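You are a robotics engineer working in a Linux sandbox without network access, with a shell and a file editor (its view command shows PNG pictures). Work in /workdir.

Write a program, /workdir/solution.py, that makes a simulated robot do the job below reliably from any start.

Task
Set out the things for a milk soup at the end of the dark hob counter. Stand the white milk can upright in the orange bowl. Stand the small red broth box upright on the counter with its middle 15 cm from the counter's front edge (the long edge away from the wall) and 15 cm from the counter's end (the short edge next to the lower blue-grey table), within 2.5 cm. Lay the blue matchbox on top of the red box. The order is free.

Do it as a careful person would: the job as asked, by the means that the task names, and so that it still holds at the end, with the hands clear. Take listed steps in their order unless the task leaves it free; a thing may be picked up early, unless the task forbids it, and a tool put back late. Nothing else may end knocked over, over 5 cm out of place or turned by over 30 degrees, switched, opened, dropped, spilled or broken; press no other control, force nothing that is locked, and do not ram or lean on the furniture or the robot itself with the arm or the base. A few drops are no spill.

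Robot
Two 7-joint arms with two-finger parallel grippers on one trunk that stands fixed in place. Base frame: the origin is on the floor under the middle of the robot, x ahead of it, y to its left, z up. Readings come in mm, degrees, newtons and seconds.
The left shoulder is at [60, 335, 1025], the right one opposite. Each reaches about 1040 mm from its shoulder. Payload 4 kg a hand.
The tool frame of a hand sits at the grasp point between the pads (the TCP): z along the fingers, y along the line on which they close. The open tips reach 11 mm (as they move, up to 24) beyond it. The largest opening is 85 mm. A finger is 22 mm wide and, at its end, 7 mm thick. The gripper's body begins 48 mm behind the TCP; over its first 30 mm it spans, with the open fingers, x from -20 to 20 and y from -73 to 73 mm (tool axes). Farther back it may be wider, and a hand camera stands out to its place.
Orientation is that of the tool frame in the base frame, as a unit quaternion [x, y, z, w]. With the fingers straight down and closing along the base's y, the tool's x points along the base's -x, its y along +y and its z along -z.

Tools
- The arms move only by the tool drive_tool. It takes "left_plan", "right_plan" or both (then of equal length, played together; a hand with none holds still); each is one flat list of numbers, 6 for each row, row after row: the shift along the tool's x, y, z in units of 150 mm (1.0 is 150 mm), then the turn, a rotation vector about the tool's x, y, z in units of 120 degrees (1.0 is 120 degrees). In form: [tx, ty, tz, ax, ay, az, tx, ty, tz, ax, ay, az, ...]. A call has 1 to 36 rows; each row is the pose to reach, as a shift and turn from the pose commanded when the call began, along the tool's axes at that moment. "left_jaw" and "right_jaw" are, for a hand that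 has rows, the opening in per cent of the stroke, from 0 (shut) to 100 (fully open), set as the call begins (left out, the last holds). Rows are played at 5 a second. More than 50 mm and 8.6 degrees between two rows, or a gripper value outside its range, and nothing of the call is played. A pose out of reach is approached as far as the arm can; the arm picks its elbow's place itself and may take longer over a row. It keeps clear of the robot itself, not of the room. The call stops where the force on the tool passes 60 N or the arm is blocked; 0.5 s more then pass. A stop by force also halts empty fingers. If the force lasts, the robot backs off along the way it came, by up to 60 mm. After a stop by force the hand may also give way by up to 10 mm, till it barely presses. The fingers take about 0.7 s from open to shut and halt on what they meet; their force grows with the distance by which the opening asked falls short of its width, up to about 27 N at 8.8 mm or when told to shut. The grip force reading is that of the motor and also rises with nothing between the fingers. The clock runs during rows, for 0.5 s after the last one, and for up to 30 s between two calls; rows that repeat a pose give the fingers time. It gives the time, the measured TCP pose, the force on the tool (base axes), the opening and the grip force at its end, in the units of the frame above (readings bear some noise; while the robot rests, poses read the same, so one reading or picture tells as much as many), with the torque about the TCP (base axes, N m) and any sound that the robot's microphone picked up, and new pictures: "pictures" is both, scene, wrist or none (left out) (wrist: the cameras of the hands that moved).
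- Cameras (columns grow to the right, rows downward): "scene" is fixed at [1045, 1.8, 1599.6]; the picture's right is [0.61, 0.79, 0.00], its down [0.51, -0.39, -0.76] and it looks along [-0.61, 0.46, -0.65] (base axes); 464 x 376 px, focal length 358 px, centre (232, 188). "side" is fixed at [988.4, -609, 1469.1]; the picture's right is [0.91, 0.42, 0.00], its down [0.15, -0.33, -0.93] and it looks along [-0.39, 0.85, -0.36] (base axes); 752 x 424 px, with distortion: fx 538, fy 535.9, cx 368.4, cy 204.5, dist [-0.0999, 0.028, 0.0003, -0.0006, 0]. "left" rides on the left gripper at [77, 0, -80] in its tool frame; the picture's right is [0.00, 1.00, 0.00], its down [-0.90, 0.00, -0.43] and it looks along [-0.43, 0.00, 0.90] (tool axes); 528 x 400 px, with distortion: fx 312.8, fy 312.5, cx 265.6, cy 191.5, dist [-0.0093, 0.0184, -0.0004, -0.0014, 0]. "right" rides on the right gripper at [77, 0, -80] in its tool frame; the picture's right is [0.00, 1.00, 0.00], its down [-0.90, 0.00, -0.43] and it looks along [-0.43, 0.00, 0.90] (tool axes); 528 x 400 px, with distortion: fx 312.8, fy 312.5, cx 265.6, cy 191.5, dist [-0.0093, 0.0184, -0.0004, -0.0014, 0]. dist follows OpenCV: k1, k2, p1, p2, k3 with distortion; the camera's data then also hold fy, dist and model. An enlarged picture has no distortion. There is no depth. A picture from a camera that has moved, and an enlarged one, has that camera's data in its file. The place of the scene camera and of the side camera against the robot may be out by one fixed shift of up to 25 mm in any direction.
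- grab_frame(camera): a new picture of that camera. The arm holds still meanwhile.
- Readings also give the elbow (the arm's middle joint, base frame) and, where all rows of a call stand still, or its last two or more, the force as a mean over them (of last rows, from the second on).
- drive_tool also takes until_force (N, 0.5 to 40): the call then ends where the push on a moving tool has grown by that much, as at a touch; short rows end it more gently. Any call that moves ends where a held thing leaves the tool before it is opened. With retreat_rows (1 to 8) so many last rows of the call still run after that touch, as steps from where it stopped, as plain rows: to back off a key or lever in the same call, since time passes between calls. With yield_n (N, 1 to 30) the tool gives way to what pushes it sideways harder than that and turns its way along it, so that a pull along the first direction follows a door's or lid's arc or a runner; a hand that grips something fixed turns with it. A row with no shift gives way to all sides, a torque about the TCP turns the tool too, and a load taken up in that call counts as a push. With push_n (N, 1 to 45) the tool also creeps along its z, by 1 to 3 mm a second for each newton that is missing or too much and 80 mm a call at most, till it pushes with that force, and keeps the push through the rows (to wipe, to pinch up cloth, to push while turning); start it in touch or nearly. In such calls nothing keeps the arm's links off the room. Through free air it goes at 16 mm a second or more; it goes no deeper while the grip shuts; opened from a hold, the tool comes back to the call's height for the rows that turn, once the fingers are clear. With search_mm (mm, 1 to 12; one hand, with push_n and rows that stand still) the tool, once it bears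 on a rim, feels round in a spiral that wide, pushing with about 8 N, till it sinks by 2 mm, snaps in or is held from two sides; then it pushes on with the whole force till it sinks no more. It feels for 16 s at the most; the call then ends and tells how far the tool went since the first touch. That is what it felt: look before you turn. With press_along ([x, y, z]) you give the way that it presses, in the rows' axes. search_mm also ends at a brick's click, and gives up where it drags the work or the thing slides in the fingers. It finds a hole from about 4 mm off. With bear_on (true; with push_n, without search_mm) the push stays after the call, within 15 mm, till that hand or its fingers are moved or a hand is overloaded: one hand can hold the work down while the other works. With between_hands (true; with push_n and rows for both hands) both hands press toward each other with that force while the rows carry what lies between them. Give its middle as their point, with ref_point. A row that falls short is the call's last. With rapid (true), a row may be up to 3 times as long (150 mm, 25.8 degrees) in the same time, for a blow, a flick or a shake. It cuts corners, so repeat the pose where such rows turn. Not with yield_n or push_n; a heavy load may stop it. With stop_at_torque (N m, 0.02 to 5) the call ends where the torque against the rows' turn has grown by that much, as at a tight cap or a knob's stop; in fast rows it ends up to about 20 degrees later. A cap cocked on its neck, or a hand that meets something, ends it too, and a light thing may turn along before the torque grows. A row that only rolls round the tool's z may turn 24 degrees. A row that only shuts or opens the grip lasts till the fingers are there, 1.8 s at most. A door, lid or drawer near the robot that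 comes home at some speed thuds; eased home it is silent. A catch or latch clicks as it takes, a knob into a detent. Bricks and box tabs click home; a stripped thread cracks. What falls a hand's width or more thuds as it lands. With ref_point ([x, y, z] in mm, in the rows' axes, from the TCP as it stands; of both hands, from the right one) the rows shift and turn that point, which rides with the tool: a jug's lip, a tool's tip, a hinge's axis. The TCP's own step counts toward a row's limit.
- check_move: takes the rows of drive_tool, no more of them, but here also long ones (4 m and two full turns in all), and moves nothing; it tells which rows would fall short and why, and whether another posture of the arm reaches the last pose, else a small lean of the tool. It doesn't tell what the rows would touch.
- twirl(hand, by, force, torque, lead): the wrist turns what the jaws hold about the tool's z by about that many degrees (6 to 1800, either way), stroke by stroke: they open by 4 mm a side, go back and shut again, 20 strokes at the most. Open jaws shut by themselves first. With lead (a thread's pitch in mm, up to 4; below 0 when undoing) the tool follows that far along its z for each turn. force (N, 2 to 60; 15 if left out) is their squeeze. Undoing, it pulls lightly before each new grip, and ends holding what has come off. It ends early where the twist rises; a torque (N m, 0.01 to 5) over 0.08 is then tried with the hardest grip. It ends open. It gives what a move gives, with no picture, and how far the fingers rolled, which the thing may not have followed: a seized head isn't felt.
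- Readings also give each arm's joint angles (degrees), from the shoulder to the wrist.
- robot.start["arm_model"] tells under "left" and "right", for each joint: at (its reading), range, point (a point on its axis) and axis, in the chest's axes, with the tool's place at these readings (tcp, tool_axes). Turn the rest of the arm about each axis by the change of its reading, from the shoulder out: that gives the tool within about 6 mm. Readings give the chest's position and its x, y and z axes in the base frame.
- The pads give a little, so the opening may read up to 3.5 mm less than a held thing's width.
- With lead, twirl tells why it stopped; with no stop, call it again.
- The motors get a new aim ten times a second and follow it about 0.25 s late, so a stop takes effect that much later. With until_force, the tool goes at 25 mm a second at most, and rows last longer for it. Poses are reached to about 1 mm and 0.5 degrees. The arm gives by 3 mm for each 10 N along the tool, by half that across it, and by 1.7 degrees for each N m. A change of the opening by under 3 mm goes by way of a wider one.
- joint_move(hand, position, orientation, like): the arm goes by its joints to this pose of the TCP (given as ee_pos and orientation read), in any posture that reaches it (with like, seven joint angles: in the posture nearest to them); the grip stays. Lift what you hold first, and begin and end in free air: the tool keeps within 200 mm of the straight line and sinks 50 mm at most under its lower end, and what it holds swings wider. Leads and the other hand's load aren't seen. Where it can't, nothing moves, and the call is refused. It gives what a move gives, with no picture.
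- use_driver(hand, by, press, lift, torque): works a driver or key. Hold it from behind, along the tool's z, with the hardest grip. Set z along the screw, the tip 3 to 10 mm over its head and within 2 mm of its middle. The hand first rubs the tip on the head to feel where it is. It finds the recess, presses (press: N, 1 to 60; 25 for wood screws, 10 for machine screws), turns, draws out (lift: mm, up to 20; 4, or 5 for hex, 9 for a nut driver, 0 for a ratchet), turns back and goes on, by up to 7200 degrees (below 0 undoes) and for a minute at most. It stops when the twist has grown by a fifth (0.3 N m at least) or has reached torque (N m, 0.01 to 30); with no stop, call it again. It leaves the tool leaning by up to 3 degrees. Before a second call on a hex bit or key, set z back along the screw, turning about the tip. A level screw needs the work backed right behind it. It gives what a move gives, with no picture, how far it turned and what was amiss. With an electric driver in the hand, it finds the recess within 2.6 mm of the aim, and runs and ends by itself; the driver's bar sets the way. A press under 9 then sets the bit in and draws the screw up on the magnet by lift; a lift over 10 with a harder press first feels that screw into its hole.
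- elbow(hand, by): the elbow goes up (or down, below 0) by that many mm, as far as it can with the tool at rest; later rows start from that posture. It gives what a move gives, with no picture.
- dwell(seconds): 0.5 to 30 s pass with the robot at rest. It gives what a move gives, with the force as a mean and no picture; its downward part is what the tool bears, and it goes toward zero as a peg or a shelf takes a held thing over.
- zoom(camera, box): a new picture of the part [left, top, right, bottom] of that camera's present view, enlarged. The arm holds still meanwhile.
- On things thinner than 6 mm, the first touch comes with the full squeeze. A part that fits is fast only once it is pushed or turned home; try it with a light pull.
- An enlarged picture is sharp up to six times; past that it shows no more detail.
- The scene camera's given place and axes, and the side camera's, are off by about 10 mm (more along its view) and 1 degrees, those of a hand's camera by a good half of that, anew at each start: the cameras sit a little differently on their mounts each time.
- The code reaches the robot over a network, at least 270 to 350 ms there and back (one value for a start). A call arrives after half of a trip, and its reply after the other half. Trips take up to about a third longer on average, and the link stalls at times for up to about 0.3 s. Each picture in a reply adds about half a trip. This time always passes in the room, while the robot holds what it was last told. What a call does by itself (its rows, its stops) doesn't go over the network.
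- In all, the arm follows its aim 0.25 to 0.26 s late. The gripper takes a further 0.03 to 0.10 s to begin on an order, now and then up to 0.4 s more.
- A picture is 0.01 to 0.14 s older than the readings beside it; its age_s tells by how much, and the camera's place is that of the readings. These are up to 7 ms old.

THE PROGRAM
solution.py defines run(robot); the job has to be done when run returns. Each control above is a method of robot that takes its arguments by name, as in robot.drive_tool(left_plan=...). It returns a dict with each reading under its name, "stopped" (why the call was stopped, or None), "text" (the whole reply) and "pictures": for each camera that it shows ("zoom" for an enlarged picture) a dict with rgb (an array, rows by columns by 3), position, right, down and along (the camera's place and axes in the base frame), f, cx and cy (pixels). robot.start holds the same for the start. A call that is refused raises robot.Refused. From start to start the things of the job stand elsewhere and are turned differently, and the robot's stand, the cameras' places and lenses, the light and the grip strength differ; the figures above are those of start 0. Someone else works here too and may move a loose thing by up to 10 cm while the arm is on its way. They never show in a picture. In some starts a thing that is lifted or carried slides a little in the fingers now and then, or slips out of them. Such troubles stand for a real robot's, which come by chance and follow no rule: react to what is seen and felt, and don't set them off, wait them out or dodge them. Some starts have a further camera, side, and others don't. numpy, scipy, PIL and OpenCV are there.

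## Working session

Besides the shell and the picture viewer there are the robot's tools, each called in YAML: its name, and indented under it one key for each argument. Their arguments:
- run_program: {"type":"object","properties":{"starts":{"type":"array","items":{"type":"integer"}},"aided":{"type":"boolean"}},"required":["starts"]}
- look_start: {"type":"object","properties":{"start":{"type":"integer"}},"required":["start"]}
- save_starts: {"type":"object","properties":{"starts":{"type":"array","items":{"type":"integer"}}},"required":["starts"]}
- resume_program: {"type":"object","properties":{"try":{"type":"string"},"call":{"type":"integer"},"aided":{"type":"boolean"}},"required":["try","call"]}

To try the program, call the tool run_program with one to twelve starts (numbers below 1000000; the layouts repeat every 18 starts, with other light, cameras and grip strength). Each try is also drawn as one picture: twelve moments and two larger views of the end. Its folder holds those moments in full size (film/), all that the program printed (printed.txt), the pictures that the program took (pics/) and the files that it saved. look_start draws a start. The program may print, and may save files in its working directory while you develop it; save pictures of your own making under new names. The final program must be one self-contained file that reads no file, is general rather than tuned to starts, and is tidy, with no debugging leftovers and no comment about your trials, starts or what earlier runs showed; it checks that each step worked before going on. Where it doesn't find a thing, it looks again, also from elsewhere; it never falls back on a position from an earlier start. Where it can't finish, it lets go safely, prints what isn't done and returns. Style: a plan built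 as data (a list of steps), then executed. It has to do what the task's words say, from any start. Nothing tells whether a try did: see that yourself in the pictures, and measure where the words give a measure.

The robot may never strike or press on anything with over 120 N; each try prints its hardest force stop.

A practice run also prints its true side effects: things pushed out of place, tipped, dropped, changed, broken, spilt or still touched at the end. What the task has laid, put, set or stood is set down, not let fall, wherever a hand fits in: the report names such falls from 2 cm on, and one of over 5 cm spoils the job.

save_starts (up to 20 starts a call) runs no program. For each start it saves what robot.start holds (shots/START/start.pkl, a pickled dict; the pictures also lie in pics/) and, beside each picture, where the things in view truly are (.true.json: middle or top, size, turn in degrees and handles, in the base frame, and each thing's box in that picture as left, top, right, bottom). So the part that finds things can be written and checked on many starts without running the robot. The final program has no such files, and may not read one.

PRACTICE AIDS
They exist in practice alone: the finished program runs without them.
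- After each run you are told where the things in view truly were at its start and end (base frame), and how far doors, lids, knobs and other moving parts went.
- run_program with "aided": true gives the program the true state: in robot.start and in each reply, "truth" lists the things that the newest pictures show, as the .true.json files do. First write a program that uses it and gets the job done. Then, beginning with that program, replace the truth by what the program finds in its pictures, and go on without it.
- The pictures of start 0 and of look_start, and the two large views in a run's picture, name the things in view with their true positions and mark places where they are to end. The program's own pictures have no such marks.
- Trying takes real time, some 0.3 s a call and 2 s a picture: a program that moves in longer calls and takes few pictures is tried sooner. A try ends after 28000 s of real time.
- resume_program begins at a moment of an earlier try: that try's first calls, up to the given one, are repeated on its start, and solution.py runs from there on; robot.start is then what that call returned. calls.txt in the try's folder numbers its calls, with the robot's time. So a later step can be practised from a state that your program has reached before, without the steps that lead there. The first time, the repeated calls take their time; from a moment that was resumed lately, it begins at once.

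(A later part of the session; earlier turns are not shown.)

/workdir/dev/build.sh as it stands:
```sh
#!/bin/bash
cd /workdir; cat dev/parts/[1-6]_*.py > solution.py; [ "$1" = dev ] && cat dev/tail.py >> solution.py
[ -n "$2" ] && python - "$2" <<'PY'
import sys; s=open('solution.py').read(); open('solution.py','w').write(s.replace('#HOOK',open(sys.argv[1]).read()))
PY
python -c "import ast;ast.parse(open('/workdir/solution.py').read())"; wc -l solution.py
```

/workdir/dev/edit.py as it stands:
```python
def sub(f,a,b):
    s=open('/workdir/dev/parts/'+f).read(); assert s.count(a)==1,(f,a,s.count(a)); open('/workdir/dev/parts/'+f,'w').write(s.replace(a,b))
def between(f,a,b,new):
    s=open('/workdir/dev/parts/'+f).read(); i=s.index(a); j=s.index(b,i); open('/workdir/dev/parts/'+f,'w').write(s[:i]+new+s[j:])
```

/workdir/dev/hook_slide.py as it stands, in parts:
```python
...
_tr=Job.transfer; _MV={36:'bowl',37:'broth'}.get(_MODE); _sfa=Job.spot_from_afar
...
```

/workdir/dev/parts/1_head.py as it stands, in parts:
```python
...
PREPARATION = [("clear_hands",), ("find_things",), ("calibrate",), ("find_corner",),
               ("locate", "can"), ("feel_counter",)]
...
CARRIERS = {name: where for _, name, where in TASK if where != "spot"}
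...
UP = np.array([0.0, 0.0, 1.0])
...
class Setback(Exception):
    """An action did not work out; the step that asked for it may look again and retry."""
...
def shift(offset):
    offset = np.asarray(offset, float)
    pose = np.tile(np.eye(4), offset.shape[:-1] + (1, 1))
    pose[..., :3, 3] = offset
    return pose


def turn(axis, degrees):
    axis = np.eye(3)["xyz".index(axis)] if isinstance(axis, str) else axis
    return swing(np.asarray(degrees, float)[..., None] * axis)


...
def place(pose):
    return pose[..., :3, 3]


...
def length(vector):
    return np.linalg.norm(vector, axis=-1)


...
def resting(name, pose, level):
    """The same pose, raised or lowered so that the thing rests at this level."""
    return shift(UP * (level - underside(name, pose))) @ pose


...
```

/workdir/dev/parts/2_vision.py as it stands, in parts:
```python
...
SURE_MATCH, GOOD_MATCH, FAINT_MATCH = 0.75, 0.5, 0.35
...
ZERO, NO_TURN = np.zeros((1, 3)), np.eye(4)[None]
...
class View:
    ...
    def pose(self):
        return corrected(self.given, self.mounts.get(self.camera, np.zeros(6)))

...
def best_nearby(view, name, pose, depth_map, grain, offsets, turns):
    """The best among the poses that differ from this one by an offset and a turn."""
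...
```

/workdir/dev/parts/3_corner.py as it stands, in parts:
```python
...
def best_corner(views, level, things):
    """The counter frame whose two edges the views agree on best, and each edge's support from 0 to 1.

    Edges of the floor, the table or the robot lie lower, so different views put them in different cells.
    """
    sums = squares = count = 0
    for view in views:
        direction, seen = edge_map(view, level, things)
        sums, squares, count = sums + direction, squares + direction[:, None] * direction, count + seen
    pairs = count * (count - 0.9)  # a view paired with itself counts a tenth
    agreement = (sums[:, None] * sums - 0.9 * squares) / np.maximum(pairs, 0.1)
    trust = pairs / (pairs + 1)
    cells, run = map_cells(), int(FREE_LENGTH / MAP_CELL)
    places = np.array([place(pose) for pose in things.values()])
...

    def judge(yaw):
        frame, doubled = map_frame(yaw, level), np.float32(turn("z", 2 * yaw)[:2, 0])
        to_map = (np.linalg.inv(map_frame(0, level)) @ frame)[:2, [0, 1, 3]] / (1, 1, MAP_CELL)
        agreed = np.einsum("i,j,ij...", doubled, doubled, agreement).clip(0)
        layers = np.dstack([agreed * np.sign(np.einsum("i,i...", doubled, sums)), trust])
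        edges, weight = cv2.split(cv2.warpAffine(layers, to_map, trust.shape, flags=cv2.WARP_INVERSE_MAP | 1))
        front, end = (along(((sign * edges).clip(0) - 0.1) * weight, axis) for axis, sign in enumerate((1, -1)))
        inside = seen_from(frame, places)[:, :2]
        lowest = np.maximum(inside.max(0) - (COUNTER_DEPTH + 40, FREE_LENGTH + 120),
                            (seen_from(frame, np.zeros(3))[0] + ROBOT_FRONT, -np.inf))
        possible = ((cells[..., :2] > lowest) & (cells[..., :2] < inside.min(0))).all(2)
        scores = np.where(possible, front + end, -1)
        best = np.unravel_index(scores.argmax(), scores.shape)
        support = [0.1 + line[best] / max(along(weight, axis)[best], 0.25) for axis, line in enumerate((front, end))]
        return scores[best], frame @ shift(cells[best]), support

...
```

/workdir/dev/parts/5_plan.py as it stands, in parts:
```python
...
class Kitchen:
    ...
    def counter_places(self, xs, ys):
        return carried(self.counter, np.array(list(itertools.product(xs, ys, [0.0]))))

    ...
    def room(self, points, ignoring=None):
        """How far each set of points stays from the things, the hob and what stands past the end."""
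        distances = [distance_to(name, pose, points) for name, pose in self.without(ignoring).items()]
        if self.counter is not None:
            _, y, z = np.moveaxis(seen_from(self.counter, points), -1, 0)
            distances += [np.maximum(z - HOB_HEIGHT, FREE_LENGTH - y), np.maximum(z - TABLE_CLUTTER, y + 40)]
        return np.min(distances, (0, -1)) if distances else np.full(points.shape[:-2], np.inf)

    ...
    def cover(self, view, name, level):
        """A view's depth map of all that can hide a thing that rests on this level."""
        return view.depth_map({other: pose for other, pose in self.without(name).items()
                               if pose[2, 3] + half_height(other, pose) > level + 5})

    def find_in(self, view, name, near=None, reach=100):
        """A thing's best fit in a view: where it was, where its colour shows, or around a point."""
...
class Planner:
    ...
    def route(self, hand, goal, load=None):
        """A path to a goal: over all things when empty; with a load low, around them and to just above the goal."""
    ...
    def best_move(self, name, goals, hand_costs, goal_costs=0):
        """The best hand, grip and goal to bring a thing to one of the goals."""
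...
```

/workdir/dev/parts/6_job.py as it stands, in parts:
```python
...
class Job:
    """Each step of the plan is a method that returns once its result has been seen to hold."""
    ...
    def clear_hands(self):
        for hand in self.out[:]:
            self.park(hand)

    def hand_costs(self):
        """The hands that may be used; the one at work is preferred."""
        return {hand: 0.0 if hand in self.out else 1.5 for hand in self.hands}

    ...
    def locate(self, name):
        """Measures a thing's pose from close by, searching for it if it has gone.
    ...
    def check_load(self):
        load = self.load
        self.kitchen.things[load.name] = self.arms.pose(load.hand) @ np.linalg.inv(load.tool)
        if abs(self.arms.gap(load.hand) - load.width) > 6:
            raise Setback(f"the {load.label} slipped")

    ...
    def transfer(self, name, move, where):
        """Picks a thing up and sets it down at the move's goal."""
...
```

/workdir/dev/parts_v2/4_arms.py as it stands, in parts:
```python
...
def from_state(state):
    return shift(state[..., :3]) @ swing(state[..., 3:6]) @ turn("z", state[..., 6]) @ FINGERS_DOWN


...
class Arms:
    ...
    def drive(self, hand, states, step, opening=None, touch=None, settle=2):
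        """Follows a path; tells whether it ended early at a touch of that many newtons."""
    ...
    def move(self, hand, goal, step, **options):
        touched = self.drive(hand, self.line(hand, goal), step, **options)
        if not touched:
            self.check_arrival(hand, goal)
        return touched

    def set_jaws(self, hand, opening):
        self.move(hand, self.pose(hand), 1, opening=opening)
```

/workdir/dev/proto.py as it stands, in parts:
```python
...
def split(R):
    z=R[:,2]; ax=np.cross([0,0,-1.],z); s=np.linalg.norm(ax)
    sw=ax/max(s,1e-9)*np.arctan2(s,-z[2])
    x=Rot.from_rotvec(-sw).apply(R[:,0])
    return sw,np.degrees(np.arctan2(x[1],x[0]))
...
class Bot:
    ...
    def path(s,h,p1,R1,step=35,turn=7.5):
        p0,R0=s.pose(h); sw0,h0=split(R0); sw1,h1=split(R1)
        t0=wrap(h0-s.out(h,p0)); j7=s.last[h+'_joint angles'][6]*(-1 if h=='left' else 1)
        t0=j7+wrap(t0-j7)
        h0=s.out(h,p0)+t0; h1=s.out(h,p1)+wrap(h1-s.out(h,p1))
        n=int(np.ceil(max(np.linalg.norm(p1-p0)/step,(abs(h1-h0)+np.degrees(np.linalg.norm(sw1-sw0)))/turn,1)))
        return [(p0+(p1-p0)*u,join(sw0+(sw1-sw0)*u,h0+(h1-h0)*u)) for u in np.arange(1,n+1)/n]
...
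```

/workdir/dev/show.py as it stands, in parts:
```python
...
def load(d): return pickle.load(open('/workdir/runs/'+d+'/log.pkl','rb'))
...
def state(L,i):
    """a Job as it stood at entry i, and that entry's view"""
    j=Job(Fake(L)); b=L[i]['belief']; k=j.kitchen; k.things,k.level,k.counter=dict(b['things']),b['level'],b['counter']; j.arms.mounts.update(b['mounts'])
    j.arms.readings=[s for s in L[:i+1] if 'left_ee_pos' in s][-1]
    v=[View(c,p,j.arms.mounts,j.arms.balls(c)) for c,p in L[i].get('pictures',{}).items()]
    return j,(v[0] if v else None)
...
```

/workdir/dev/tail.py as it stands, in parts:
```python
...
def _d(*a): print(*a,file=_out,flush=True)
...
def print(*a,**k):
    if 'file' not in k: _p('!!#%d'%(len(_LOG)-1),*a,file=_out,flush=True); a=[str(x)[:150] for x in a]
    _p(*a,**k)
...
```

```bash
cd /workdir; cp -r dev/parts dev/parts_v3; cat dev/test_corner2.py; echo ------; cat dev/test_corner3.py; echo -----; cat dev/test_still.py; echo ----; cat dev/tail.py; echo ----; cat dev/show.py; ls dev dev/corner | head -150
```

```text
import sys; sys.path.insert(0,'/workdir/dev')
from show import *
np.set_printoptions(precision=1,suppress=True,linewidth=200)
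for d in sorted(glob.glob('runs/'+sys.argv[1]+'_*')):
    L=load(d[5:])
    top=[t for t in L[0]['truth'] if 'end top' in t['name']][0]
    C=shift(top['top'])@turn('z',top['yaw']+180)@shift((-290,-230,0))
    I=[i for i,r in enumerate(L) if i and r.get('pictures') and 'find_corner' in r['stack']]
    K=[i for i,r in enumerate(L) if i and r.get('pictures') and 'calibrate' in r['stack'] and r['call'][1].get('camera') in HANDS]
    j,_=state(L,I[0]); k=j.kitchen
    def V(idx):
        out=[]
        for i in idx:
            _,v=state(L,i); v.mounts=j.arms.mounts; out.append(v)
        return out
    def E(idx):
        c,s=best_corner(V(idx),k.level,k.things); e=np.linalg.inv(C)@c
        return '%6.1f %6.1f (%.2f %.2f)'%(*(place(e@shift((150,150,0)))[:2]-150),*s)
    print(d[5:].ljust(12),'calib',E(K),'| last3',E(I[-3:]),'| all',E(K+I),flush=True)
------
from show import *
import multiprocessing as mp
def profile(maps,C,level,weights=False):
    """line scores around the true corner at the true yaw"""
    sums=squares=count=0
    for d,s,_ in maps:
        d=np.float32(d); sums,squares,count=sums+d,squares+d[:,None]*d,count+np.float32(s)
    pairs = count * (count - 0.9)
    agreement = (sums[:, None] * sums - 0.9 * squares) / np.maximum(pairs, 0.1); trust = pairs / (pairs + 1)
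    run=int(FREE_LENGTH/MAP_CELL); yaw=bearing(C[:,0])
    along=lambda v,axis: ndimage.uniform_filter1d(v, run, axis, mode="constant", origin=-(run // 2))
    frame, doubled = map_frame(yaw, level), np.float32(turn("z", 2 * yaw)[:2, 0])
    to_map = (np.linalg.inv(map_frame(0, level)) @ frame)[:2, [0, 1, 3]] / (1, 1, MAP_CELL)
    agreed = np.einsum("i,j,ij...", doubled, doubled, agreement).clip(0)
    layers = np.dstack([agreed * np.sign(np.einsum("i,i...", doubled, sums)), trust])
    edges, weight = cv2.split(cv2.warpAffine(layers, to_map, trust.shape, flags=cv2.WARP_INVERSE_MAP | 1))
    front, end = (along(((sign * edges).clip(0) - 0.1) * weight, axis) for axis, sign in enumerate((1, -1)))
    x,y=np.round(seen_from(frame,place(C))[:2]/MAP_CELL).astype(int)
    return front[y,x-40:x+61],end[y-40:y+61,x]
def one(f):
    e=pickle.load(open(f,'rb')); out=[]
    sets=[('calib',e['calib'])]+[('fresh',e['fresh'][i:i+3]) for i in range(0,len(e['fresh'])-2,3)]+[('all',e['calib']+e['fresh'][:3])]
    return [(f.split('/')[-1][:-4],n,*profile(m,e['C'],e['level'])) for n,m in sets]
if __name__=='__main__':
    R=sum(mp.Pool(2).map(one,sorted(glob.glob('corner/*.pkl'))),[]); pickle.dump(R,open('profiles.pkl','wb'))
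    for kind in ('calib','fresh','all'):
        for k,lab in ((2,'front'),(3,'end')):
            P=np.array([r[k] for r in R if r[1]==kind]); true=P[:,37:44].max(1); outer=P[:,:35].max(1); inner=P[:,46:].max(1)
            q=lambda a:np.percentile(a,[0,5,50,95,100]).round(2)
            print(kind,lab,len(P),'true',q(true),'outer',q(outer),'inner',q(inner),'| outer wins',(outer>true).sum(),'inner wins',(inner>true).sum(),
              '| with rule',[(f,int(((outer-f*np.maximum(true,0)>true-f*np.maximum(inner,0))|(inner>true-f*np.maximum(inner,0))).sum())) for f in (.5,1)])
-----
from show import *
D=pickle.load(open('/workdir/dev/pick.pkl','rb')); rs=np.random.RandomState(0)
R={}
for k,e in enumerate(D):
    if e['kind']!='pick' or len(sys.argv)>1 and e['name'] not in sys.argv[1]: continue
    v=View(e['cam'],e['pic'],e['mounts'],e['balls']); n=e['name']; K=Kitchen(); K.level,K.counter=e['level'],e['counter']
    err=length((np.array(e['truth']['centre'])-place(e['things'][n]))); low='low' if length(place(e['tool'])-place(e['things'][n]))<45 else 'high'
    K.things=dict(e['things'])
    def probe():
        known=K.things[n]; a=best_nearby(v,n,known,K.cover(v,n,K.level),2,ZERO,NO_TURN); b=refine(v,n,known,K.cover(v,n,K.level))
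        return K.still_there(v,n),a.match,a.seen,b.match,length(place(b.pose)-place(known))
    r=probe(); R.setdefault((n,low,'there' if err<8 else 'gone'),[]).append(r)
    if r[0]!=(err<8): print(k,e['run'],e['i'],n,low,'err %.0f'%err,np.round(r,2))
    if err<8 and low=='high':
        for _ in range(2):
            d=rs.uniform(20,100); K.things[n]=shift(turn('z',rs.uniform(0,360))[:3,0]*d)@e['things'][n]
            if K.room(carried(K.things[n],skin(n)),n)<0: continue
            r=probe()
            if r[2]>.3: R.setdefault((n,low,'shifted'),[]).append(r)
for key,r in sorted(R.items()):
    r=np.array(r,float); q=lambda c:np.percentile(r[:,c],[0,5,50,95,100]).round(2)
    print(key,len(r),'accepted',int(r[:,0].sum()),'at known',q(1),'refined',q(3),'moved by',q(4))
----


# ---- dev tail
import pickle as _pk, sys as _sys, time as _tm, traceback as _tb
_run=run; _LOG=[]; _T={}; _J=[]
_N={'evaporated milk can':'can','melamine bowl':'bowl','broth cube box':'broth','safety match box':'match','agar powder box':'agar'}
np.set_printoptions(precision=1,suppress=True,linewidth=200)
def _d(*a): print(*a,file=_out,flush=True)
class _R:
    def __init__(s,r): s.r=r; s.start=r.start; s.Refused=r.Refused; s.note(r.start,'start',{})
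    def note(s,r,n,k):
        for t in r.get('truth') or []:
            if t['name'] in _N: _T[_N[t['name']]]=t
        r['call']=(n,{a:b for a,b in k.items() if 'plan' not in a}); r['stack']=[f.name for f in _tb.extract_stack()][-9:-2]
        if _J: j=_J[0]; r['belief']=dict(things=dict(j.kitchen.things),level=j.kitchen.level,counter=j.kitchen.counter,mounts=dict(j.arms.mounts))
        _LOG.append(r)
    def __getattr__(s,n):
        def f(**k):
            r=getattr(s.r,n)(**k); s.note(r,n,k); return r
        return f
def _err(j,n):
    if n not in j.kitchen.things: return 'none'
    p=j.kitchen.things[n]
    if n not in _T: return '%s up%.1f'%(place(p),p[2,2])
    return 'err %s up%.1f/%d'%(place(p)-_T[n]['centre'],p[2,2],_T[n]['tilt'])
def _wrap(cls,name,show):
    f=getattr(cls,name)
    def g(self,*a,**k):
        t=_tm.process_time(); r=f(self,*a,**k); j=_J[0]
        _d('#%d t%.0f'%(len(_LOG)-1,j.arms.readings['t']),name,show(j,r,*a,**k),'cpu%.1f'%(_tm.process_time()-t)); return r
    setattr(cls,name,g)
def _corner(j):
    top=[t for t in _LOG[0].get('truth') or [] if 'end top' in t['name']]
    if not top: return place(j.kitchen.counter)
    E=np.linalg.inv(shift(top[0]['top'])@turn('z',top[0]['yaw']+180)@shift((-290,-230,0)))@j.kitchen.counter
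    return 'corner err %s %.1f'%(place(E),bearing(E[:,0]))
def _mv(j,r,name,*a,**k):
    if not r: return name+' None'
    P=j.kitchen.things[name]@r.tool; Q=r.goal@r.tool; ti=lambda T:np.degrees(np.arctan2(T[2,0],-T[2,2]))
    return '%s %s w%d tilt %.0f>%.0f off %s strain %.1f %.1f crowd %.1f %.1f'%(name,r.hand,r.width,ti(P),ti(Q),place(r.tool),j.arms.strain(r.hand,P),j.arms.strain(r.hand,Q),j.planner.crowding(name,P,r.width),j.planner.crowding(name,Q,r.width))
_wrap(Job,'locate',lambda j,r,n:(n,r.camera,_err(j,n)))
_wrap(Job,'find_things',lambda j,r:([(n,_err(j,n)) for n in j.kitchen.things],_corner(j)))
_wrap(Job,'find_corner',lambda j,r:_corner(j))
_wrap(Job,'calibrate',lambda j,r:(j.hands,len(j.calibration_views),'%.1f'%j.kitchen.level))
_wrap(Job,'watch_load',lambda j,r:(j.load.name,'slid %.0f'%apart(j.load.tool,j.load.grip)[0],_err(j,j.load.name)))
_wrap(Planner,'stopover',lambda j,r,l,g:r if r is None else '%.0f from goal, %.0f from start'%(length((r-g)[:2,3]),length((r-j.kitchen.things[l.name])[:2,3])))
_wrap(Job,'feel_counter',lambda j,r:('%.1f'%j.kitchen.level,j.arms.mounts,[(n,_err(j,n)) for n in j.kitchen.things]))
_bc=best_corner
def best_corner(*a):
    r=_bc(*a); _d('   corner',place(r[0]),'support %.2f %.2f'%tuple(r[1])); return r
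_wrap(Job,'lower',lambda j,r,g:'%.1f'%(j.kitchen.things[j.load.name]-g)[2,3])
_wrap(Job,'recover',lambda j,r:'')
_wrap(Planner,'best_move',_mv)
_init=Job.__init__
def _i(self,r): _init(self,r); _J.append(self)
Job.__init__=_i
_p=print
def print(*a,**k):
    if 'file' not in k: _p('!!#%d'%(len(_LOG)-1),*a,file=_out,flush=True); a=[str(x)[:150] for x in a]
    _p(*a,**k)
#HOOK
def run(robot):
    global _out; _out=open('out.txt','w')
    try: _run(_R(robot))
    except Exception: _d(_tb.format_exc()); raise
    finally: _pk.dump(_LOG,open('log.pkl','wb')); import resource; _d('peak MB',resource.getrusage(0).ru_maxrss//1024,'cpu %.0f'%_tm.process_time())
----
"""show.py run idx,idx ... : pictures of these log entries with the beliefs drawn"""
import sys,pickle,glob,numpy as np; sys.path.insert(0,'/workdir/dev')
exec(''.join(open(f).read() for f in sorted(glob.glob('/workdir/dev/parts/[1-6]_*.py'))))
def load(d): return pickle.load(open('/workdir/runs/'+d+'/log.pkl','rb'))
class Fake:
    def __init__(s,L): s.start=L[0]
def state(L,i):
    """a Job as it stood at entry i, and that entry's view"""
    j=Job(Fake(L)); b=L[i]['belief']; k=j.kitchen; k.things,k.level,k.counter=dict(b['things']),b['level'],b['counter']; j.arms.mounts.update(b['mounts'])
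    j.arms.readings=[s for s in L[:i+1] if 'left_ee_pos' in s][-1]
    v=[View(c,p,j.arms.mounts,j.arms.balls(c)) for c,p in L[i].get('pictures',{}).items()]
    return j,(v[0] if v else None)
def draw(v,things,im=None,col=(0,255,0)):
    if im is None: im=v.rgb[:,:,::-1].copy()
    for n,pose in things.items():
        pts=outline(v,n,pose)[0]; px,dep=v.project(carried(pose,pts))
        for p,dd in zip(px,dep):
            if abs(p).max()<3000 and dd>20: cv2.circle(im,(int(round(p[0])),int(round(p[1]))),1,col,-1)
    return im
def tiles(ims,cols=4,f=.75,out='/workdir/pics/t1.png'):
    h,w=400,528; cols=min(cols,len(ims)); o=np.zeros(((len(ims)+cols-1)//cols*h,cols*w,3),np.uint8)
    for k,im in enumerate(ims): im=im[:h,:w]; o[k//cols*h:k//cols*h+im.shape[0],k%cols*w:k%cols*w+im.shape[1]]=im
    cv2.imwrite(out,cv2.resize(o,None,fx=f,fy=f,interpolation=cv2.INTER_AREA))
if __name__=='__main__':
    ims=[]
    for spec in sys.argv[1:]:
        d,idx=spec.split(':'); L=load(d); I=[]
        for a in idx.split(','):
            I+=range(int(a.split('-')[0]),int(a.split('-')[-1])+1)
        for i in I:
            if not L[i].get('pictures'): continue
            j,v=state(L,i); im=draw(v,j.kitchen.things); cv2.putText(im,'%s #%d %s'%(d[4:],i,'>'.join(L[i]['stack'][-3:-1])),(5,15),0,.5,(0,255,255)); ims.append(im)
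    tiles(ims)
dev:
brief.py
build.sh
c_show.py
collect_corner.py
collect_pick.py
corner
crop.py
edit.py
final_v1.py
final_v2.py
fitshow.py
hook_drop.py
hook_late.py
hook_slide.py
hook_topple.py
ih_fit.py
ih_prof.py
ih_show.py
ih_show2.py
ih_tex.py
inhand.pkl
inhand.py
lib0.py
mont.py
outs.sh
overlay.py
parts
parts_v2
parts_v3
pick.pkl
profiles.pkl
proto.py
show.py
sol.py
tags.py
tail.py
test_close.py
test_corner.py
test_corner2.py
test_corner3.py
test_fits.py
test_fixed.py
test_guess.py
test_hand.py
test_looks.py
test_mem.py
test_size.py
test_still.py
test_vision.py
tile.py
util.py

dev/corner:
009_start1.pkl
009_start3.pkl
009_start4.pkl
009_start5.pkl
009_start6.pkl
009_start7.pkl
009_start9.pkl
010_start10.pkl
010_start11.pkl
010_start12.pkl
010_start14.pkl
010_start15.pkl
010_start16.pkl
010_start17.pkl
010_start4.pkl
011_start1001.pkl
011_start1008.pkl
011_start2003.pkl
011_start2012.pkl
011_start3005.pkl
011_start4007.pkl
011_start5009.pkl
011_start6006.pkl
012_start11003.pkl
012_start12005.pkl
012_start12010.pkl
012_start13001.pkl
012_start14002.pkl
012_start15006.pkl
012_start16004.pkl
012_start17007.pkl
013_start11003.pkl
013_start11008.pkl
013_start12010.pkl
013_start17002.pkl
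013_start17007.pkl
013_start17013.pkl
013_start18004.pkl
013_start18011.pkl
015_start19001.pkl
015_start19004.pkl
015_start19012.pkl
015_start21003.pkl
015_start21011.pkl
015_start22002.pkl
015_start22013.pkl
015_start23005.pkl
021_start171725.pkl
021_start694124.pkl
021_start779953.pkl
022_start31003.pkl
022_start32007.pkl
022_start33010.pkl
022_start34012.pkl
022_start36015.pkl
022_start37016.pkl
022_start420445.pkl
022_start694124.pkl
022_start779953.pkl
```

```bash
cd /workdir/dev; python - <<'E'
from edit import *
f='parts/3_corner.py'
sub(f,'''    Edges of the floor, the table or the robot lie lower, so different views put them in different cells.
''','''    Edges of the floor, the table or the robot lie lower, so different views put them in different cells.
    The counter is bare, so an edge counts less if another one runs along inside it.
''')
sub(f,'''    def judge(yaw):
''','''    def innermost(lines, axis):
        inward = ndimage.maximum_filter1d(np.roll(lines, -6, axis), 55, axis, mode="constant", origin=-27)
        return lines - inward.clip(0)

    def judge(yaw):
''')
sub(f,"scores = np.where(possible, front + end, -1)","scores = np.where(possible, innermost(front, 1) + innermost(end, 0), -9)")
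E
cat edit.py; cd /workdir; (time python dev/test_corner2.py 022) 2>&1; python dev/test_corner2.py 021
```

```text
def sub(f,a,b):
    s=open('/workdir/dev/parts/'+f).read(); assert s.count(a)==1,(f,a,s.count(a)); open('/workdir/dev/parts/'+f,'w').write(s.replace(a,b))
def between(f,a,b,new):
    s=open('/workdir/dev/parts/'+f).read(); i=s.index(a); j=s.index(b,i); open('/workdir/dev/parts/'+f,'w').write(s[:i]+new+s[j:])
022_start31003 calib    0.5   -0.5 (0.86 0.74) | last3    0.5    2.5 (0.81 0.42) | all    0.5    2.5 (0.85 0.55)
022_start32007 calib   -1.3  -25.2 (0.89 0.66) | last3    2.5    1.5 (0.85 0.52) | all    2.5    1.5 (0.87 0.47)
022_start33010 calib   -1.2   -1.6 (0.89 0.66) | last3    2.5    0.5 (0.89 0.39) | all   -1.2   -1.6 (0.87 0.54)
022_start34012 calib    3.5    3.5 (0.89 0.49) | last3    3.5    0.5 (0.87 0.56) | all    3.5    0.5 (0.88 0.52)
022_start36015 calib    2.5    1.5 (0.90 0.54) | last3    2.5    1.5 (0.89 0.53) | all    2.5    1.5 (0.90 0.39)
022_start37016 calib    0.5   -0.5 (0.90 0.58) | last3    0.5   -0.5 (0.85 0.45) | all    0.5   -0.5 (0.88 0.50)
022_start420445 calib  281.5    2.5 (0.08 0.71) | last3    2.5   -0.5 (0.86 0.46) | all    2.5   -0.5 (0.88 0.52)
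022_start694124 calib    3.5    2.5 (0.90 0.62) | last3    3.5   -0.5 (0.90 0.50) | all    3.5   -0.5 (0.90 0.53)
022_start779953 calib    2.5   -0.5 (0.91 0.72) | last3    2.5   -0.5 (0.86 0.35) | all    2.5   -0.5 (0.89 0.59)

real	1m19.329s
user	1m22.732s
sys	0m2.419s
021_start171725 calib    0.5   -0.5 (0.82 0.79) | last3    0.5    2.5 (0.81 0.50) | all    0.5    2.5 (0.83 0.60)
021_start420445 calib  166.7  183.0 (0.29 0.01) | last3    2.5   56.5 (0.88 0.03) | all    2.5   80.5 (0.87 0.07)
021_start694124 calib    3.5   -0.5 (0.91 0.68) | last3    3.5    2.5 (0.87 0.55) | all    3.5    2.5 (0.89 0.59)
021_start779953 calib    2.5   -0.5 (0.89 0.72) | last3    2.5   -0.5 (0.89 0.33) | all    2.5   -0.5 (0.89 0.57)Traceback (most recent call last):
  File "<stdin>", line 3, in <module>
  File "/workdir/dev/edit.py", line 2, in sub
    s=open('/workdir/dev/parts/'+f).read(); assert s.count(a)==1,(f,a,s.count(a)); open('/workdir/dev/parts/'+f,'w').write(s.replace(a,b))
      ~~~~^^^^^^^^^^^^^^^^^^^^^^^^^
FileNotFoundError: [Errno 2] No such file or directory: '/workdir/dev/parts/parts/3_corner.py'
```

```bash
cd /workdir/dev; python - <<'E'
from edit import *
f='3_corner.py'
sub(f,'''    Edges of the floor, the table or the robot lie lower, so different views put them in different cells.
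''','''    Edges of the floor, the table or the robot lie lower, so different views put them in different cells.
    The counter is bare, so an edge counts less if another one runs along inside it.
''')
sub(f,'''    def judge(yaw):
''','''    def innermost(lines, axis):
        inward = ndimage.maximum_filter1d(np.roll(lines, -6, axis), 55, axis, mode="constant", origin=-27)
        return lines - inward.clip(0)

    def judge(yaw):
''')
sub(f,"scores = np.where(possible, front + end, -1)","scores = np.where(possible, innermost(front, 1) + innermost(end, 0), -9)")
E
cd /workdir; python dev/test_corner2.py 022 > /tmp/a.txt 2>&1 & cd /workdir; python dev/test_corner2.py 021; python dev/test_corner2.py 015;  wait; cat /tmp/a.txt
```

```text
021_start171725 calib    0.5   -0.5 (0.82 0.79) | last3    0.5    2.5 (0.81 0.50) | all    0.5    2.5 (0.83 0.60)
021_start420445 calib  168.3  160.2 (0.27 0.00) | last3    2.5   56.5 (0.88 0.03) | all    2.5   41.5 (0.87 0.00)
021_start694124 calib    3.5   -0.5 (0.91 0.68) | last3    3.5    2.5 (0.87 0.55) | all    3.5    2.5 (0.89 0.59)
021_start779953 calib    2.5   -0.5 (0.89 0.72) | last3    2.5   -0.5 (0.89 0.33) | all    2.5   -0.5 (0.89 0.57)
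015_start19001 calib    2.5    1.5 (0.83 0.53) | last3   -0.5    1.5 (0.84 0.50) | all   -0.5    1.5 (0.85 0.51)
015_start19004 calib   -0.5    3.5 (0.86 0.59) | last3    2.5    3.5 (0.87 0.49) | all    2.5    3.5 (0.85 0.56)
015_start19012 calib    2.5    3.5 (0.86 0.75) | last3    2.5    0.5 (0.83 0.42) | all    2.5    0.5 (0.83 0.55)
015_start21003 calib    2.5    4.5 (0.91 0.53) | last3    2.5    1.5 (0.89 0.41) | all    2.5    1.5 (0.90 0.46)
015_start21011 calib    3.5    2.5 (0.86 0.76) | last3    3.5    2.5 (0.85 0.43) | all    3.5    2.5 (0.86 0.59)
015_start22002 calib    0.5    2.5 (0.89 0.78) | last3    2.2   -0.3 (0.85 0.49) | all    0.5    2.5 (0.88 0.66)
015_start22013 calib    2.5    4.5 (0.90 0.63) | last3    2.5    1.5 (0.83 0.40) | all    2.5    1.5 (0.87 0.55)
015_start23005 calib  287.2   -0.8 (0.08 0.68) | last3    2.5   -0.5 (0.90 0.31) | all    2.5   -0.5 (0.90 0.60)
022_start31003 calib    0.5   -0.5 (0.86 0.74) | last3    0.5    2.5 (0.81 0.42) | all    0.5    2.5 (0.85 0.55)
022_start32007 calib    2.5    1.5 (0.89 0.57) | last3    2.5    1.5 (0.85 0.52) | all    2.5    1.5 (0.87 0.47)
022_start33010 calib   -1.2   -1.6 (0.89 0.66) | last3    2.5    0.5 (0.89 0.39) | all   -1.2   -1.6 (0.87 0.54)
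022_start34012 calib    3.5    3.5 (0.89 0.49) | last3    3.5    0.5 (0.87 0.56) | all    3.5    0.5 (0.88 0.52)
022_start36015 calib    2.5    1.5 (0.90 0.54) | last3    2.5    1.5 (0.89 0.53) | all    2.5    1.5 (0.90 0.39)
022_start37016 calib    0.5   -0.5 (0.90 0.58) | last3    0.5   -0.5 (0.85 0.45) | all    0.5   -0.5 (0.88 0.50)
022_start420445 calib  281.5    2.5 (0.08 0.71) | last3    2.5   -0.5 (0.86 0.46) | all    2.5   -0.5 (0.88 0.52)
022_start694124 calib    3.5    2.5 (0.90 0.62) | last3    3.5   -0.5 (0.90 0.50) | all    3.5   -0.5 (0.90 0.53)
022_start779953 calib    2.5   -0.5 (0.91 0.72) | last3    2.5   -0.5 (0.86 0.35) | all    2.5   -0.5 (0.89 0.59)
```

```bash
cd /workdir; cat dev/hook_slide.py; cat > dev/test_hidden.py <<'E'
import sys; sys.path.insert(0,'/workdir/dev')
from show import *
N={'evaporated milk can':'can','melamine bowl':'bowl','broth cube box':'broth','safety match box':'match','agar powder box':'agar'}
rs=np.random.RandomState(1)
for d in sorted(glob.glob('runs/'+sys.argv[1]+'_*')):
    L=load(d[5:]); T={}
    for i,r in enumerate(L):
        for t in r.get('truth') or []:
            if t['name'] in N: T[N[t['name']]]=t
        if not r.get('pictures') or 'load_onto' not in r['stack'] or 'watch_load' not in r['stack']: continue
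        j,v=state(L,i); k=j.kitchen; tool=j.arms.pose(v.camera)
        held=min(('can','match'),key=lambda n:length(place(k.things[n])-place(tool))); c=CARRIERS[held]
        def probe():
            known=k.things[c]; here=best_nearby(v,c,known,k.cover(v,c,k.level),2,ZERO,NO_TURN); f=k.find_in(v,c,place(known),reach=0)
            return 'here m%.2f s%.2f | fit m%.2f s%.2f d%3.0f'%(here.match,here.seen,f.match,f.seen,length(place(f.pose)-place(known)) if f.pose is not None else -1),here.seen
        err=length(place(k.things[c])-T[c]['centre']) if c in T else -1
        s,seen=probe()
        print(d[9:].ljust(12),i,held,r['stack'][-3].ljust(10),'dist %3.0f'%length((place(k.things[c])-place(k.things[held]))[:2]),'err %3.0f'%err,s,flush=True)
E
python dev/test_hidden.py 022
```

```text
import os as _os
_S=int(_os.getcwd().split('start')[-1]); _MODE=_S//1000
_SL={31:('can',0,33),32:('can',1,33),33:('broth',0,20),34:('match',1,6),35:('can',1,20)}.get(_MODE); _bo=Job.bring_over; _CNT=Counter()
def _bring(self,goal):
    global _SL
    L=self.load; a=self.arms; h=L.hand
    high=abs(underside(L.name,goal)-self.kitchen.level)>2
    if _SL and L.name==_SL[0] and high==bool(_SL[1]):
        d=_SL[2]; _SL=None; top=a.pose(h)
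        a.move(h,shift(-UP*30)@top,3,touch=3); a.set_jaws(h,opening_for(L.width)); a.move(h,shift(UP*d)@a.pose(h),5); a.set_jaws(h,0); _d('---- slid on purpose',L.name,d,a.gap(h))
        if high: a.move(h,shift(UP*15)@a.pose(h),5)
    return _bo(self,goal)
Job.bring_over=_bring
_tr=Job.transfer; _MV={36:'bowl',37:'broth'}.get(_MODE); _sfa=Job.spot_from_afar
def _transfer(self,name,move,where):
    global _MV
    if where==_MV:
        _MV=None; k=self.kitchen; ds=turn('z',range(0,360,30))[:,:3,0]*55
        d=max(ds,key=lambda d:k.room(carried(shift(d)@k.things[where],skin(where)),where))
        k.things[where]=shift(d)@k.things[where]; move=move._replace(goal=shift(d)@move.goal); _d('---- carrier belief shifted',d)
    return _tr(self,name,move,where)
Job.transfer=_transfer
start31003   88 can g          dist 310 err   2 here m0.00 s0.00 | fit m0.00 s0.00 d -1
start31003   110 can g          dist 267 err   2 here m0.00 s0.00 | fit m0.00 s0.00 d -1
start31003   112 can g          dist 144 err   2 here m0.00 s0.00 | fit m0.00 s0.00 d -1
start31003   115 can g          dist   1 err   2 here m0.00 s0.00 | fit m0.00 s0.00 d -1
start31003   158 match g          dist 159 err   2 here m0.00 s0.00 | fit m0.00 s0.00 d -1
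start31003   175 match g          dist  86 err   2 here m0.67 s0.61 | fit m0.74 s0.60 d  2
start31003   177 match g          dist  85 err   2 here m0.68 s0.62 | fit m0.77 s0.62 d  2
start31003   180 match g          dist   0 err   2 here m0.80 s0.34 | fit m0.75 s0.35 d  1
start32007   76 can g          dist 224 err   2 here m0.00 s0.00 | fit m0.00 s0.00 d -1
start32007   78 can g          dist 150 err   2 here m0.00 s0.00 | fit m0.00 s0.00 d -1
start32007   86 can g          dist   1 err   2 here m0.00 s0.00 | fit m0.00 s0.00 d -1
start32007   129 match g          dist 212 err   1 here m0.00 s0.00 | fit m0.00 s0.00 d -1
start32007   131 match g          dist  96 err   1 here m0.72 s0.16 | fit m0.75 s0.17 d 10
start32007   134 match g          dist   1 err   1 here m0.78 s0.31 | fit m0.86 s0.31 d  3
start33010   71 can g          dist 188 err   1 here m0.00 s0.00 | fit m0.00 s0.00 d -1
start33010   73 can g          dist 150 err   1 here m0.00 s0.00 | fit m0.00 s0.00 d -1
start33010   76 can g          dist   0 err   1 here m0.00 s0.00 | fit m0.00 s0.00 d -1
start33010   123 match g          dist 205 err   0 here m0.00 s0.00 | fit m0.00 s0.00 d -1
start33010   125 match g          dist  93 err   0 here m0.62 s0.17 | fit m0.60 s0.16 d  3
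start33010   128 match g          dist   1 err   0 here m0.87 s0.33 | fit m0.84 s0.35 d  1
start34012   71 can g          dist 209 err   1 here m0.00 s0.00 | fit m0.00 s0.00 d -1
start34012   73 can g          dist 148 err   1 here m0.00 s0.00 | fit m0.00 s0.00 d -1
start34012   76 can g          dist   0 err   1 here m0.00 s0.00 | fit m0.00 s0.00 d -1
start34012   121 match g          dist 213 err   0 here m0.00 s0.00 | fit m0.00 s0.00 d -1
start34012   123 match g          dist  88 err   0 here m0.59 s0.70 | fit m0.61 s0.70 d  0
start34012   131 match g          dist   1 err   0 here m0.81 s0.26 | fit m0.80 s0.26 d  2
start36015   82 can g          dist 255 err  54 here m0.00 s0.00 | fit m0.00 s0.00 d -1
start36015   84 can g          dist 149 err  54 here m0.00 s0.00 | fit m0.00 s0.00 d -1
start36015   87 can g          dist   2 err  45 here m0.41 s0.02 | fit m0.83 s0.32 d 51
start36015   113 can g          dist 185 err   1 here m0.00 s0.00 | fit m0.00 s0.00 d -1
start36015   115 can g          dist 147 err   1 here m0.76 s0.11 | fit m0.00 s0.00 d -1
start36015   118 can g          dist   2 err   1 here m0.95 s0.43 | fit m0.92 s0.43 d  1
start36015   162 match g          dist 207 err   0 here m0.00 s0.00 | fit m0.00 s0.00 d -1
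start36015   164 match g          dist 182 err   0 here m0.00 s0.00 | fit m0.00 s0.00 d -1
start36015   167 match g          dist   2 err   0 here m0.80 s0.32 | fit m0.88 s0.31 d  1
start37016   74 can g          dist 182 err   1 here m0.00 s0.00 | fit m0.00 s0.00 d -1
start37016   76 can g          dist 144 err   1 here m0.85 s0.15 | fit m0.00 s0.00 d -1
start37016   79 can g          dist   1 err   1 here m0.96 s0.32 | fit m0.92 s0.32 d  1
start37016   124 match g          dist 222 err  55 here m0.00 s0.00 | fit m0.00 s0.00 d -1
start37016   126 match g          dist  93 err  55 here m0.01 s0.41 | fit m0.73 s0.47 d 56
start37016   150 match g          dist  84 err   1 here m0.76 s0.59 | fit m0.76 s0.57 d  1
start37016   153 match g          dist   1 err   1 here m0.84 s0.32 | fit m0.78 s0.32 d  0
start420445  72 can g          dist 205 err   1 here m0.00 s0.00 | fit m0.00 s0.00 d -1
start420445  74 can g          dist 146 err   1 here m0.96 s0.10 | fit m0.00 s0.00 d -1
start420445  77 can g          dist   2 err   1 here m0.00 s0.00 | fit m0.00 s0.00 d -1
start420445  118 match g          dist 253 err   1 here m0.00 s0.00 | fit m0.00 s0.00 d -1
start420445  120 match g          dist  85 err   1 here m0.67 s0.64 | fit m0.62 s0.84 d  4
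start420445  123 match g          dist   1 err   1 here m0.90 s0.24 | fit m0.88 s0.24 d  0
start694124  70 can g          dist 179 err   1 here m0.00 s0.00 | fit m0.00 s0.00 d -1
start694124  72 can g          dist 148 err   1 here m0.78 s0.15 | fit m0.00 s0.00 d -1
start694124  75 can g          dist   2 err   1 here m0.92 s0.32 | fit m0.88 s0.32 d  2
start694124  129 match g          dist 206 err   1 here m0.00 s0.00 | fit m0.00 s0.00 d -1
start694124  131 match g          dist  95 err   1 here m0.73 s0.35 | fit m0.83 s0.34 d  3
start694124  134 match g          dist   0 err   1 here m0.79 s0.32 | fit m0.81 s0.32 d  3
start779953  71 can g          dist 207 err   3 here m0.00 s0.00 | fit m0.00 s0.00 d -1
start779953  73 can g          dist 147 err   3 here m0.70 s0.04 | fit m0.00 s0.00 d -1
start779953  76 can g          dist   2 err   3 here m0.91 s0.28 | fit m0.89 s0.27 d  2
start779953  119 match g          dist 147 err   2 here m0.52 s0.09 | fit m0.00 s0.00 d -1
start779953  121 match g          dist 105 err   2 here m0.43 s0.08 | fit m0.00 s0.00 d -1
start779953  124 match g          dist   2 err   2 here m0.77 s0.32 | fit m0.82 s0.33 d  2
```

```bash
cd /workdir/dev; python - <<'E'
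from edit import *
between('5_plan.py','''        fit = best_nearby(view, name, known, self.cover(view, name, self.level), 2, ZERO, NO_TURN)''','''    def notice_changes''','''        here = best_nearby(view, name, known, self.cover(view, name, self.level), 2, ZERO, NO_TURN)
        if here.seen > 0.3 and here.match > SURE_MATCH:
            return True
        fit = self.find_in(view, name, place(known), reach=0)
        if here.seen > 0.3:
            return fit.match > FAINT_MATCH and length(place(fit.pose) - place(known)) < 12
        return fit.match < SURE_MATCH or fit.seen < 0.25 or length(place(fit.pose) - place(known)) < 20

''')
E
cd /workdir; python dev/test_still.py 2>&1 | tail -30; cat dev/hook_drop.py; echo; cat dev/hook_late.py; echo; cat dev/hook_topple.py
```

```text
('broth', 'high', 'gone') 1 accepted 0 at known [0.02 0.02 0.02 0.02 0.02] refined [0.08 0.08 0.08 0.08 0.08] moved by [21.2 21.2 21.2 21.2 21.2]
('broth', 'high', 'shifted') 35 accepted 0 at known [-0.    0.    0.03  0.13  0.15] refined [0.   0.   0.11 0.75 0.92] moved by [ 2.37  7.28 22.53 32.7  39.78]
('broth', 'high', 'there') 22 accepted 22 at known [0.7  0.72 0.91 0.94 0.94] refined [0.69 0.72 0.91 0.94 0.94] moved by [0.25 0.26 1.03 1.58 2.14]
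('broth', 'low', 'gone') 1 accepted 0 at known [0.13 0.13 0.13 0.13 0.13] refined [0.14 0.14 0.14 0.14 0.14] moved by [10.85 10.85 10.85 10.85 10.85]
('broth', 'low', 'there') 24 accepted 24 at known [0.52 0.6  0.79 0.87 0.89] refined [0.6  0.61 0.79 0.88 0.89] moved by [0.25 0.38 1.64 3.19 3.76]
('can', 'high', 'gone') 11 accepted 0 at known [-0.11 -0.08  0.01  0.08  0.08] refined [0.06 0.07 0.16 0.23 0.25] moved by [ 3.35  3.74 10.31 25.32 28.09]
('can', 'high', 'shifted') 105 accepted 0 at known [-0.17 -0.1  -0.01  0.14  0.25] refined [-0.01  0.04  0.14  0.95  0.98] moved by [ 1.    6.28 17.13 31.81 41.55]
('can', 'high', 'there') 60 accepted 60 at known [0.67 0.76 0.9  0.96 0.99] refined [0.66 0.82 0.93 0.98 0.99] moved by [0.   0.25 1.09 2.62 4.51]
('can', 'low', 'gone') 4 accepted 0 at known [0.03 0.04 0.1  0.16 0.17] refined [0.17 0.19 0.29 0.34 0.35] moved by [ 6.95  7.3   9.78 12.   12.31]
('can', 'low', 'there') 60 accepted 60 at known [0.65 0.72 0.85 0.93 0.94] refined [0.72 0.77 0.93 0.98 0.99] moved by [0.25 0.35 1.59 5.04 6.8 ]
('match', 'high', 'shifted') 38 accepted 0 at known [-0.    0.    0.03  0.17  0.27] refined [0.   0.   0.07 0.57 0.8 ] moved by [ 6.01 12.05 22.8  32.7  38.7 ]
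('match', 'high', 'there') 20 accepted 20 at known [0.62 0.63 0.7  0.84 0.84] refined [0.63 0.66 0.78 0.83 0.89] moved by [0.25 0.35 0.93 2.32 2.55]
('match', 'low', 'gone') 1 accepted 0 at known [0.06 0.06 0.06 0.06 0.06] refined [0.13 0.13 0.13 0.13 0.13] moved by [14.08 14.08 14.08 14.08 14.08]
('match', 'low', 'there') 24 accepted 24 at known [0.45 0.46 0.67 0.81 0.84] refined [0.5  0.51 0.75 0.84 0.86] moved by [0.25 0.41 1.3  4.8  5.59]
import os as _os
_S=int(_os.getcwd().split('start')[-1]); _MODE=_S//1000
def _to(self,name,rests):
    k,p=self.kitchen,self.planner
    self.locate(name); old=k.things[name]
    pts=[q for q in k.counter_places(range(120,480,40),range(120,400,40)) if length((q-place(old))[:2])<200]; pts.sort(key=lambda q:-min(k.room((q+UP*30)[None],name),110)+length(q-place(old))/10); pts=pts[:8]
    rs=np.random.RandomState(_S); rs.shuffle(pts)
    goals=np.array([resting(name,shift(q)@turn('z',h)@rest,k.level) for q in pts[:5] for h in range(0,360,30) for rest in rests])
    m=p.best_move(name,goals,self.hand_costs(),rs.rand(len(goals))*4)
    if not m: _d('no mess possible'); return
    self.transfer(name,m); self.set_by_hand.clear(); self.clear_hands(); _d('---- messed',name); return old
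def _mess(self):
    if _MODE==11: _to(self,'match',turn('x',(90,-90))); _to(self,'match',[turn('x',180)]); self.kitchen.things['match']=self.kitchen.things['match']@turn('x',180)
    if _MODE==12: old=_to(self,'can',[turn('y',55),turn('y',-55)]); self.kitchen.things['can']=resting('can',shift(place(self.kitchen.things['can'])),self.kitchen.level)
Job.mess=_mess; PREPARATION.append(('mess',))
_DROP={13:('can',25),14:('can',45),15:('can',65),16:('can',90),17:('match',22),18:('broth',60)}.get(_MODE); _bo=Job.bring_over
def _bring(self,goal):
    global _DROP
    if not _DROP or self.load.name!=_DROP[0]: return _bo(self,goal)
    name,hand,tool,w,_=self.load; d=_DROP[1]; _DROP=None
    lift=self.kitchen.lifts_to_clear(carried(goal@tool,self.body(hand))[None],name)[0]
    path=self.planner.route(hand,shift(UP*lift)@goal@tool,self.body(hand),name)
    path=np.array([np.interp(np.linspace(0,len(path)-1,200),range(len(path)),c) for c in path.T]).T
    c=place(from_state(path)@np.linalg.inv(tool)); n=np.argmax(length((c-place(goal))[:,:2])<d)
    self.arms.drive(hand,path[:n+1],20); self.check_load(); self.arms.set_jaws(hand,85); self.arms.move(hand,shift(UP*40)@self.arms.pose(hand),20); self.arms.set_jaws(hand,0); _d('---- dropped',name,d); raise Setback('dropped on purpose')
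Job.bring_over=_bring

import os as _os
_S=int(_os.getcwd().split('start')[-1]); _MODE=_S//1000
_ai=Arms.__init__
def _ai2(self,robot):
    _ai(self,robot); self.fixed_cameras=['scene']
Arms.__init__=_ai2
_seat=Kitchen.seat; _OFF={'on':True}
def _seat2(self,where):
    s=_seat(self,where)
    if _OFF['on'] and _MODE==19 and where=='spot': return s@shift((30,45,0))
    return s
Kitchen.seat=_seat2
_goals=Kitchen.goals
def _goals2(self,name,where):
    g=_goals(self,name,where)
    if _MODE==21 and name=='can' and _OFF['on']: _OFF['on']=False; return shift((9,-8,0))@g
    if _MODE==22 and name=='match' and _OFF['on']: _OFF['on']=False; return _seat(self,where)@shift((0,13,0))@np.linalg.inv(_seat(self,where))@g
    return g
Kitchen.goals=_goals2
_put=Job.put
def _put2(self,name,where):
    _put(self,name,where)
    if name=='match': _OFF['on']=False
Job.put=_put2

import os as _os
_S=int(_os.getcwd().split('start')[-1]); _MODE=_S//1000
def _mess(self):
    k,p=self.kitchen,self.planner
    name,rest={1:('broth',turn('x',90)),2:('broth',turn('x',-90)),3:('broth',turn('y',90)),4:('match',turn('x',90)),5:('can',turn('y',90)),6:('broth',turn('y',-90))}[_MODE]
    self.locate(name); old=k.things[name]
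    pts=[place(old)+d for d in grid(FLAT,80,40) if k.room((place(old)+d)[None],name)>70 and seen_from(k.counter,place(old)+d)[0]>70]
    rs=np.random.RandomState(_S); rs.shuffle(pts)
    goals=np.array([resting(name,shift(q)@turn('z',h)@rest,k.level) for q in pts[:4] for h in range(0,360,30)])
    m=p.best_move(name,goals,self.hand_costs(),rs.rand(len(goals))*4)
    if not m: _d('no mess possible'); return
    self.transfer(name,m); self.set_by_hand.clear(); k.things[name]=old; self.clear_hands(); _d('---- messed',name)
Job.mess=_mess; PREPARATION.append(('mess',))
```

```bash
cd /workdir; cat > dev/hook_all.py <<'E'
import os as _os
_S=int(_os.getcwd().split('start')[-1]); _MODE=_S//1000
def _to(self,name,rests):
    k,p=self.kitchen,self.planner
    self.locate(name); old=k.things[name]
    pts=[q for q in k.counter_places(range(120,480,40),range(120,400,40)) if length((q-place(old))[:2])<200]; pts.sort(key=lambda q:-min(k.room((q+UP*30)[None],name),110)+length(q-place(old))/10); pts=pts[:8]
    rs=np.random.RandomState(_S); rs.shuffle(pts)
    goals=np.array([resting(name,shift(q)@turn('z',h)@rest,k.level) for q in pts[:5] for h in range(0,360,30) for rest in rests])
    m=p.best_move(name,goals,self.hand_costs(),rs.rand(len(goals))*4)
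    if not m: _d('no mess possible'); return old
    self.transfer(name,m,None); self.set_by_hand.clear(); self.clear_hands(); _d('---- messed',name); return old
def _mess(self):
    k=self.kitchen
    if _MODE==41: _to(self,'match',turn('x',(90,-90))); _to(self,'match',[turn('x',180)]); k.things['match']=k.things['match']@turn('x',180)
    if _MODE==42: _to(self,'can',[turn('y',90),turn('y',-90)]); k.things['can']=resting('can',shift(place(k.things['can'])),k.level)
    if _MODE==43: k.things['broth']=_to(self,'broth',turn('x',(90,-90)))
    if _MODE==49: k.things['broth']=_to(self,'broth',turn('y',(90,-90)))
Job.mess=_mess; PREPARATION.append(('mess',))
# open the fingers on the way, this far from the goal
_DROP={44:('can',170),45:('can',20),46:('match',25),47:('broth',60),48:('can',70)}.get(_MODE); _bo=Job.bring_over
def _bring(self,goal):
    global _DROP
    L=self.load; hand=L.hand
    if not _DROP or L.name!=_DROP[0]: return _bo(self,goal)
    final=k_goal[0]
    path=self.planner.route(hand,goal@L.tool,L)
    path=np.array([np.interp(np.linspace(0,len(path)-1,200),range(len(path)),c) for c in path.T]).T
    c=place(from_state(path)@np.linalg.inv(L.tool)); near=length((c-place(final))[:,:2])<_DROP[1]
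    if not near.any(): return _bo(self,goal)
    n=max(np.argmax(near),2); d=_DROP[1]; _DROP=None
    self.arms.drive(hand,path[:n+1],20); self.check_load(); self.arms.set_jaws(hand,85); self.arms.move(hand,shift(UP*60)@self.arms.pose(hand),20); self.arms.set_jaws(hand,0); _d('---- dropped',L.name,d); raise Setback('dropped on purpose')
Job.bring_over=_bring
k_goal=[None]; _tr=Job.transfer
def _transfer(self,name,move,where): k_goal[0]=move.goal; return _tr(self,name,move,where)
Job.transfer=_transfer
E
dev/build.sh dev dev/hook_all.py; cat dev/outs.sh; cat dev/brief.py
```

```text
1605 solution.py
#!/bin/bash
cd /workdir; for d in runs/$1_*; do echo "== $d"; grep -v -e 'locate.*err \[ *-\?[0-3]\.[0-9]* *-\? *[0-3]\.[0-9]* *-\?[01]\.[0-9]* *\] up1.0/0' -e find_things -e '  corner' $d/out.txt | sed 's/array//g; s/up1.0\/0//g; s/cpu[0-9].*//; s/{.left.*})\?,//' | cut -c1-200 | awk '/ sag /{s=s" "$4; next} {if(s!=""){print "      sag" s; s=""} print}'; done
import pickle,sys,numpy as np
L=pickle.load(open(sys.argv[1]+'/log.pkl','rb'))
N={'can':'evaporated milk can','bowl':'melamine bowl','broth':'broth cube box','match':'safety match box','agar':'agar powder box'}
prev={}
for i,s in enumerate(L):
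    T={t['name']:t for t in s.get('truth',[])}
    ch=[]
    for k,v in N.items():
        if v in T:
            c=([int(a) for a in T[v]['centre']],T[v]['yaw'],T[v]['tilt'])
            if prev.get(k)!=c and i: ch.append(f'{k}{c}')
            prev[k]=c
    h='left' if 'left_jaw' in s.get('call',(0,{}))[1] else None
    if 't' in s:
        mv=[h for h in ('left','right') if i and np.linalg.norm(np.array(s[h+'_ee_pos'])-last[h+'_ee_pos'])>1.5 or i and abs(s[h+'_finger_gap']-last[h+'_finger_gap'])>2]
        last=s
        print(i,s['t'],s.get('tag',''),[(h,s[h+'_ee_pos'],s[h+'_finger_gap'],s[h+'_finger_force'],s[h+'_contact_force']) for h in mv],*ch,(s['stopped'] or '')[:110])
```

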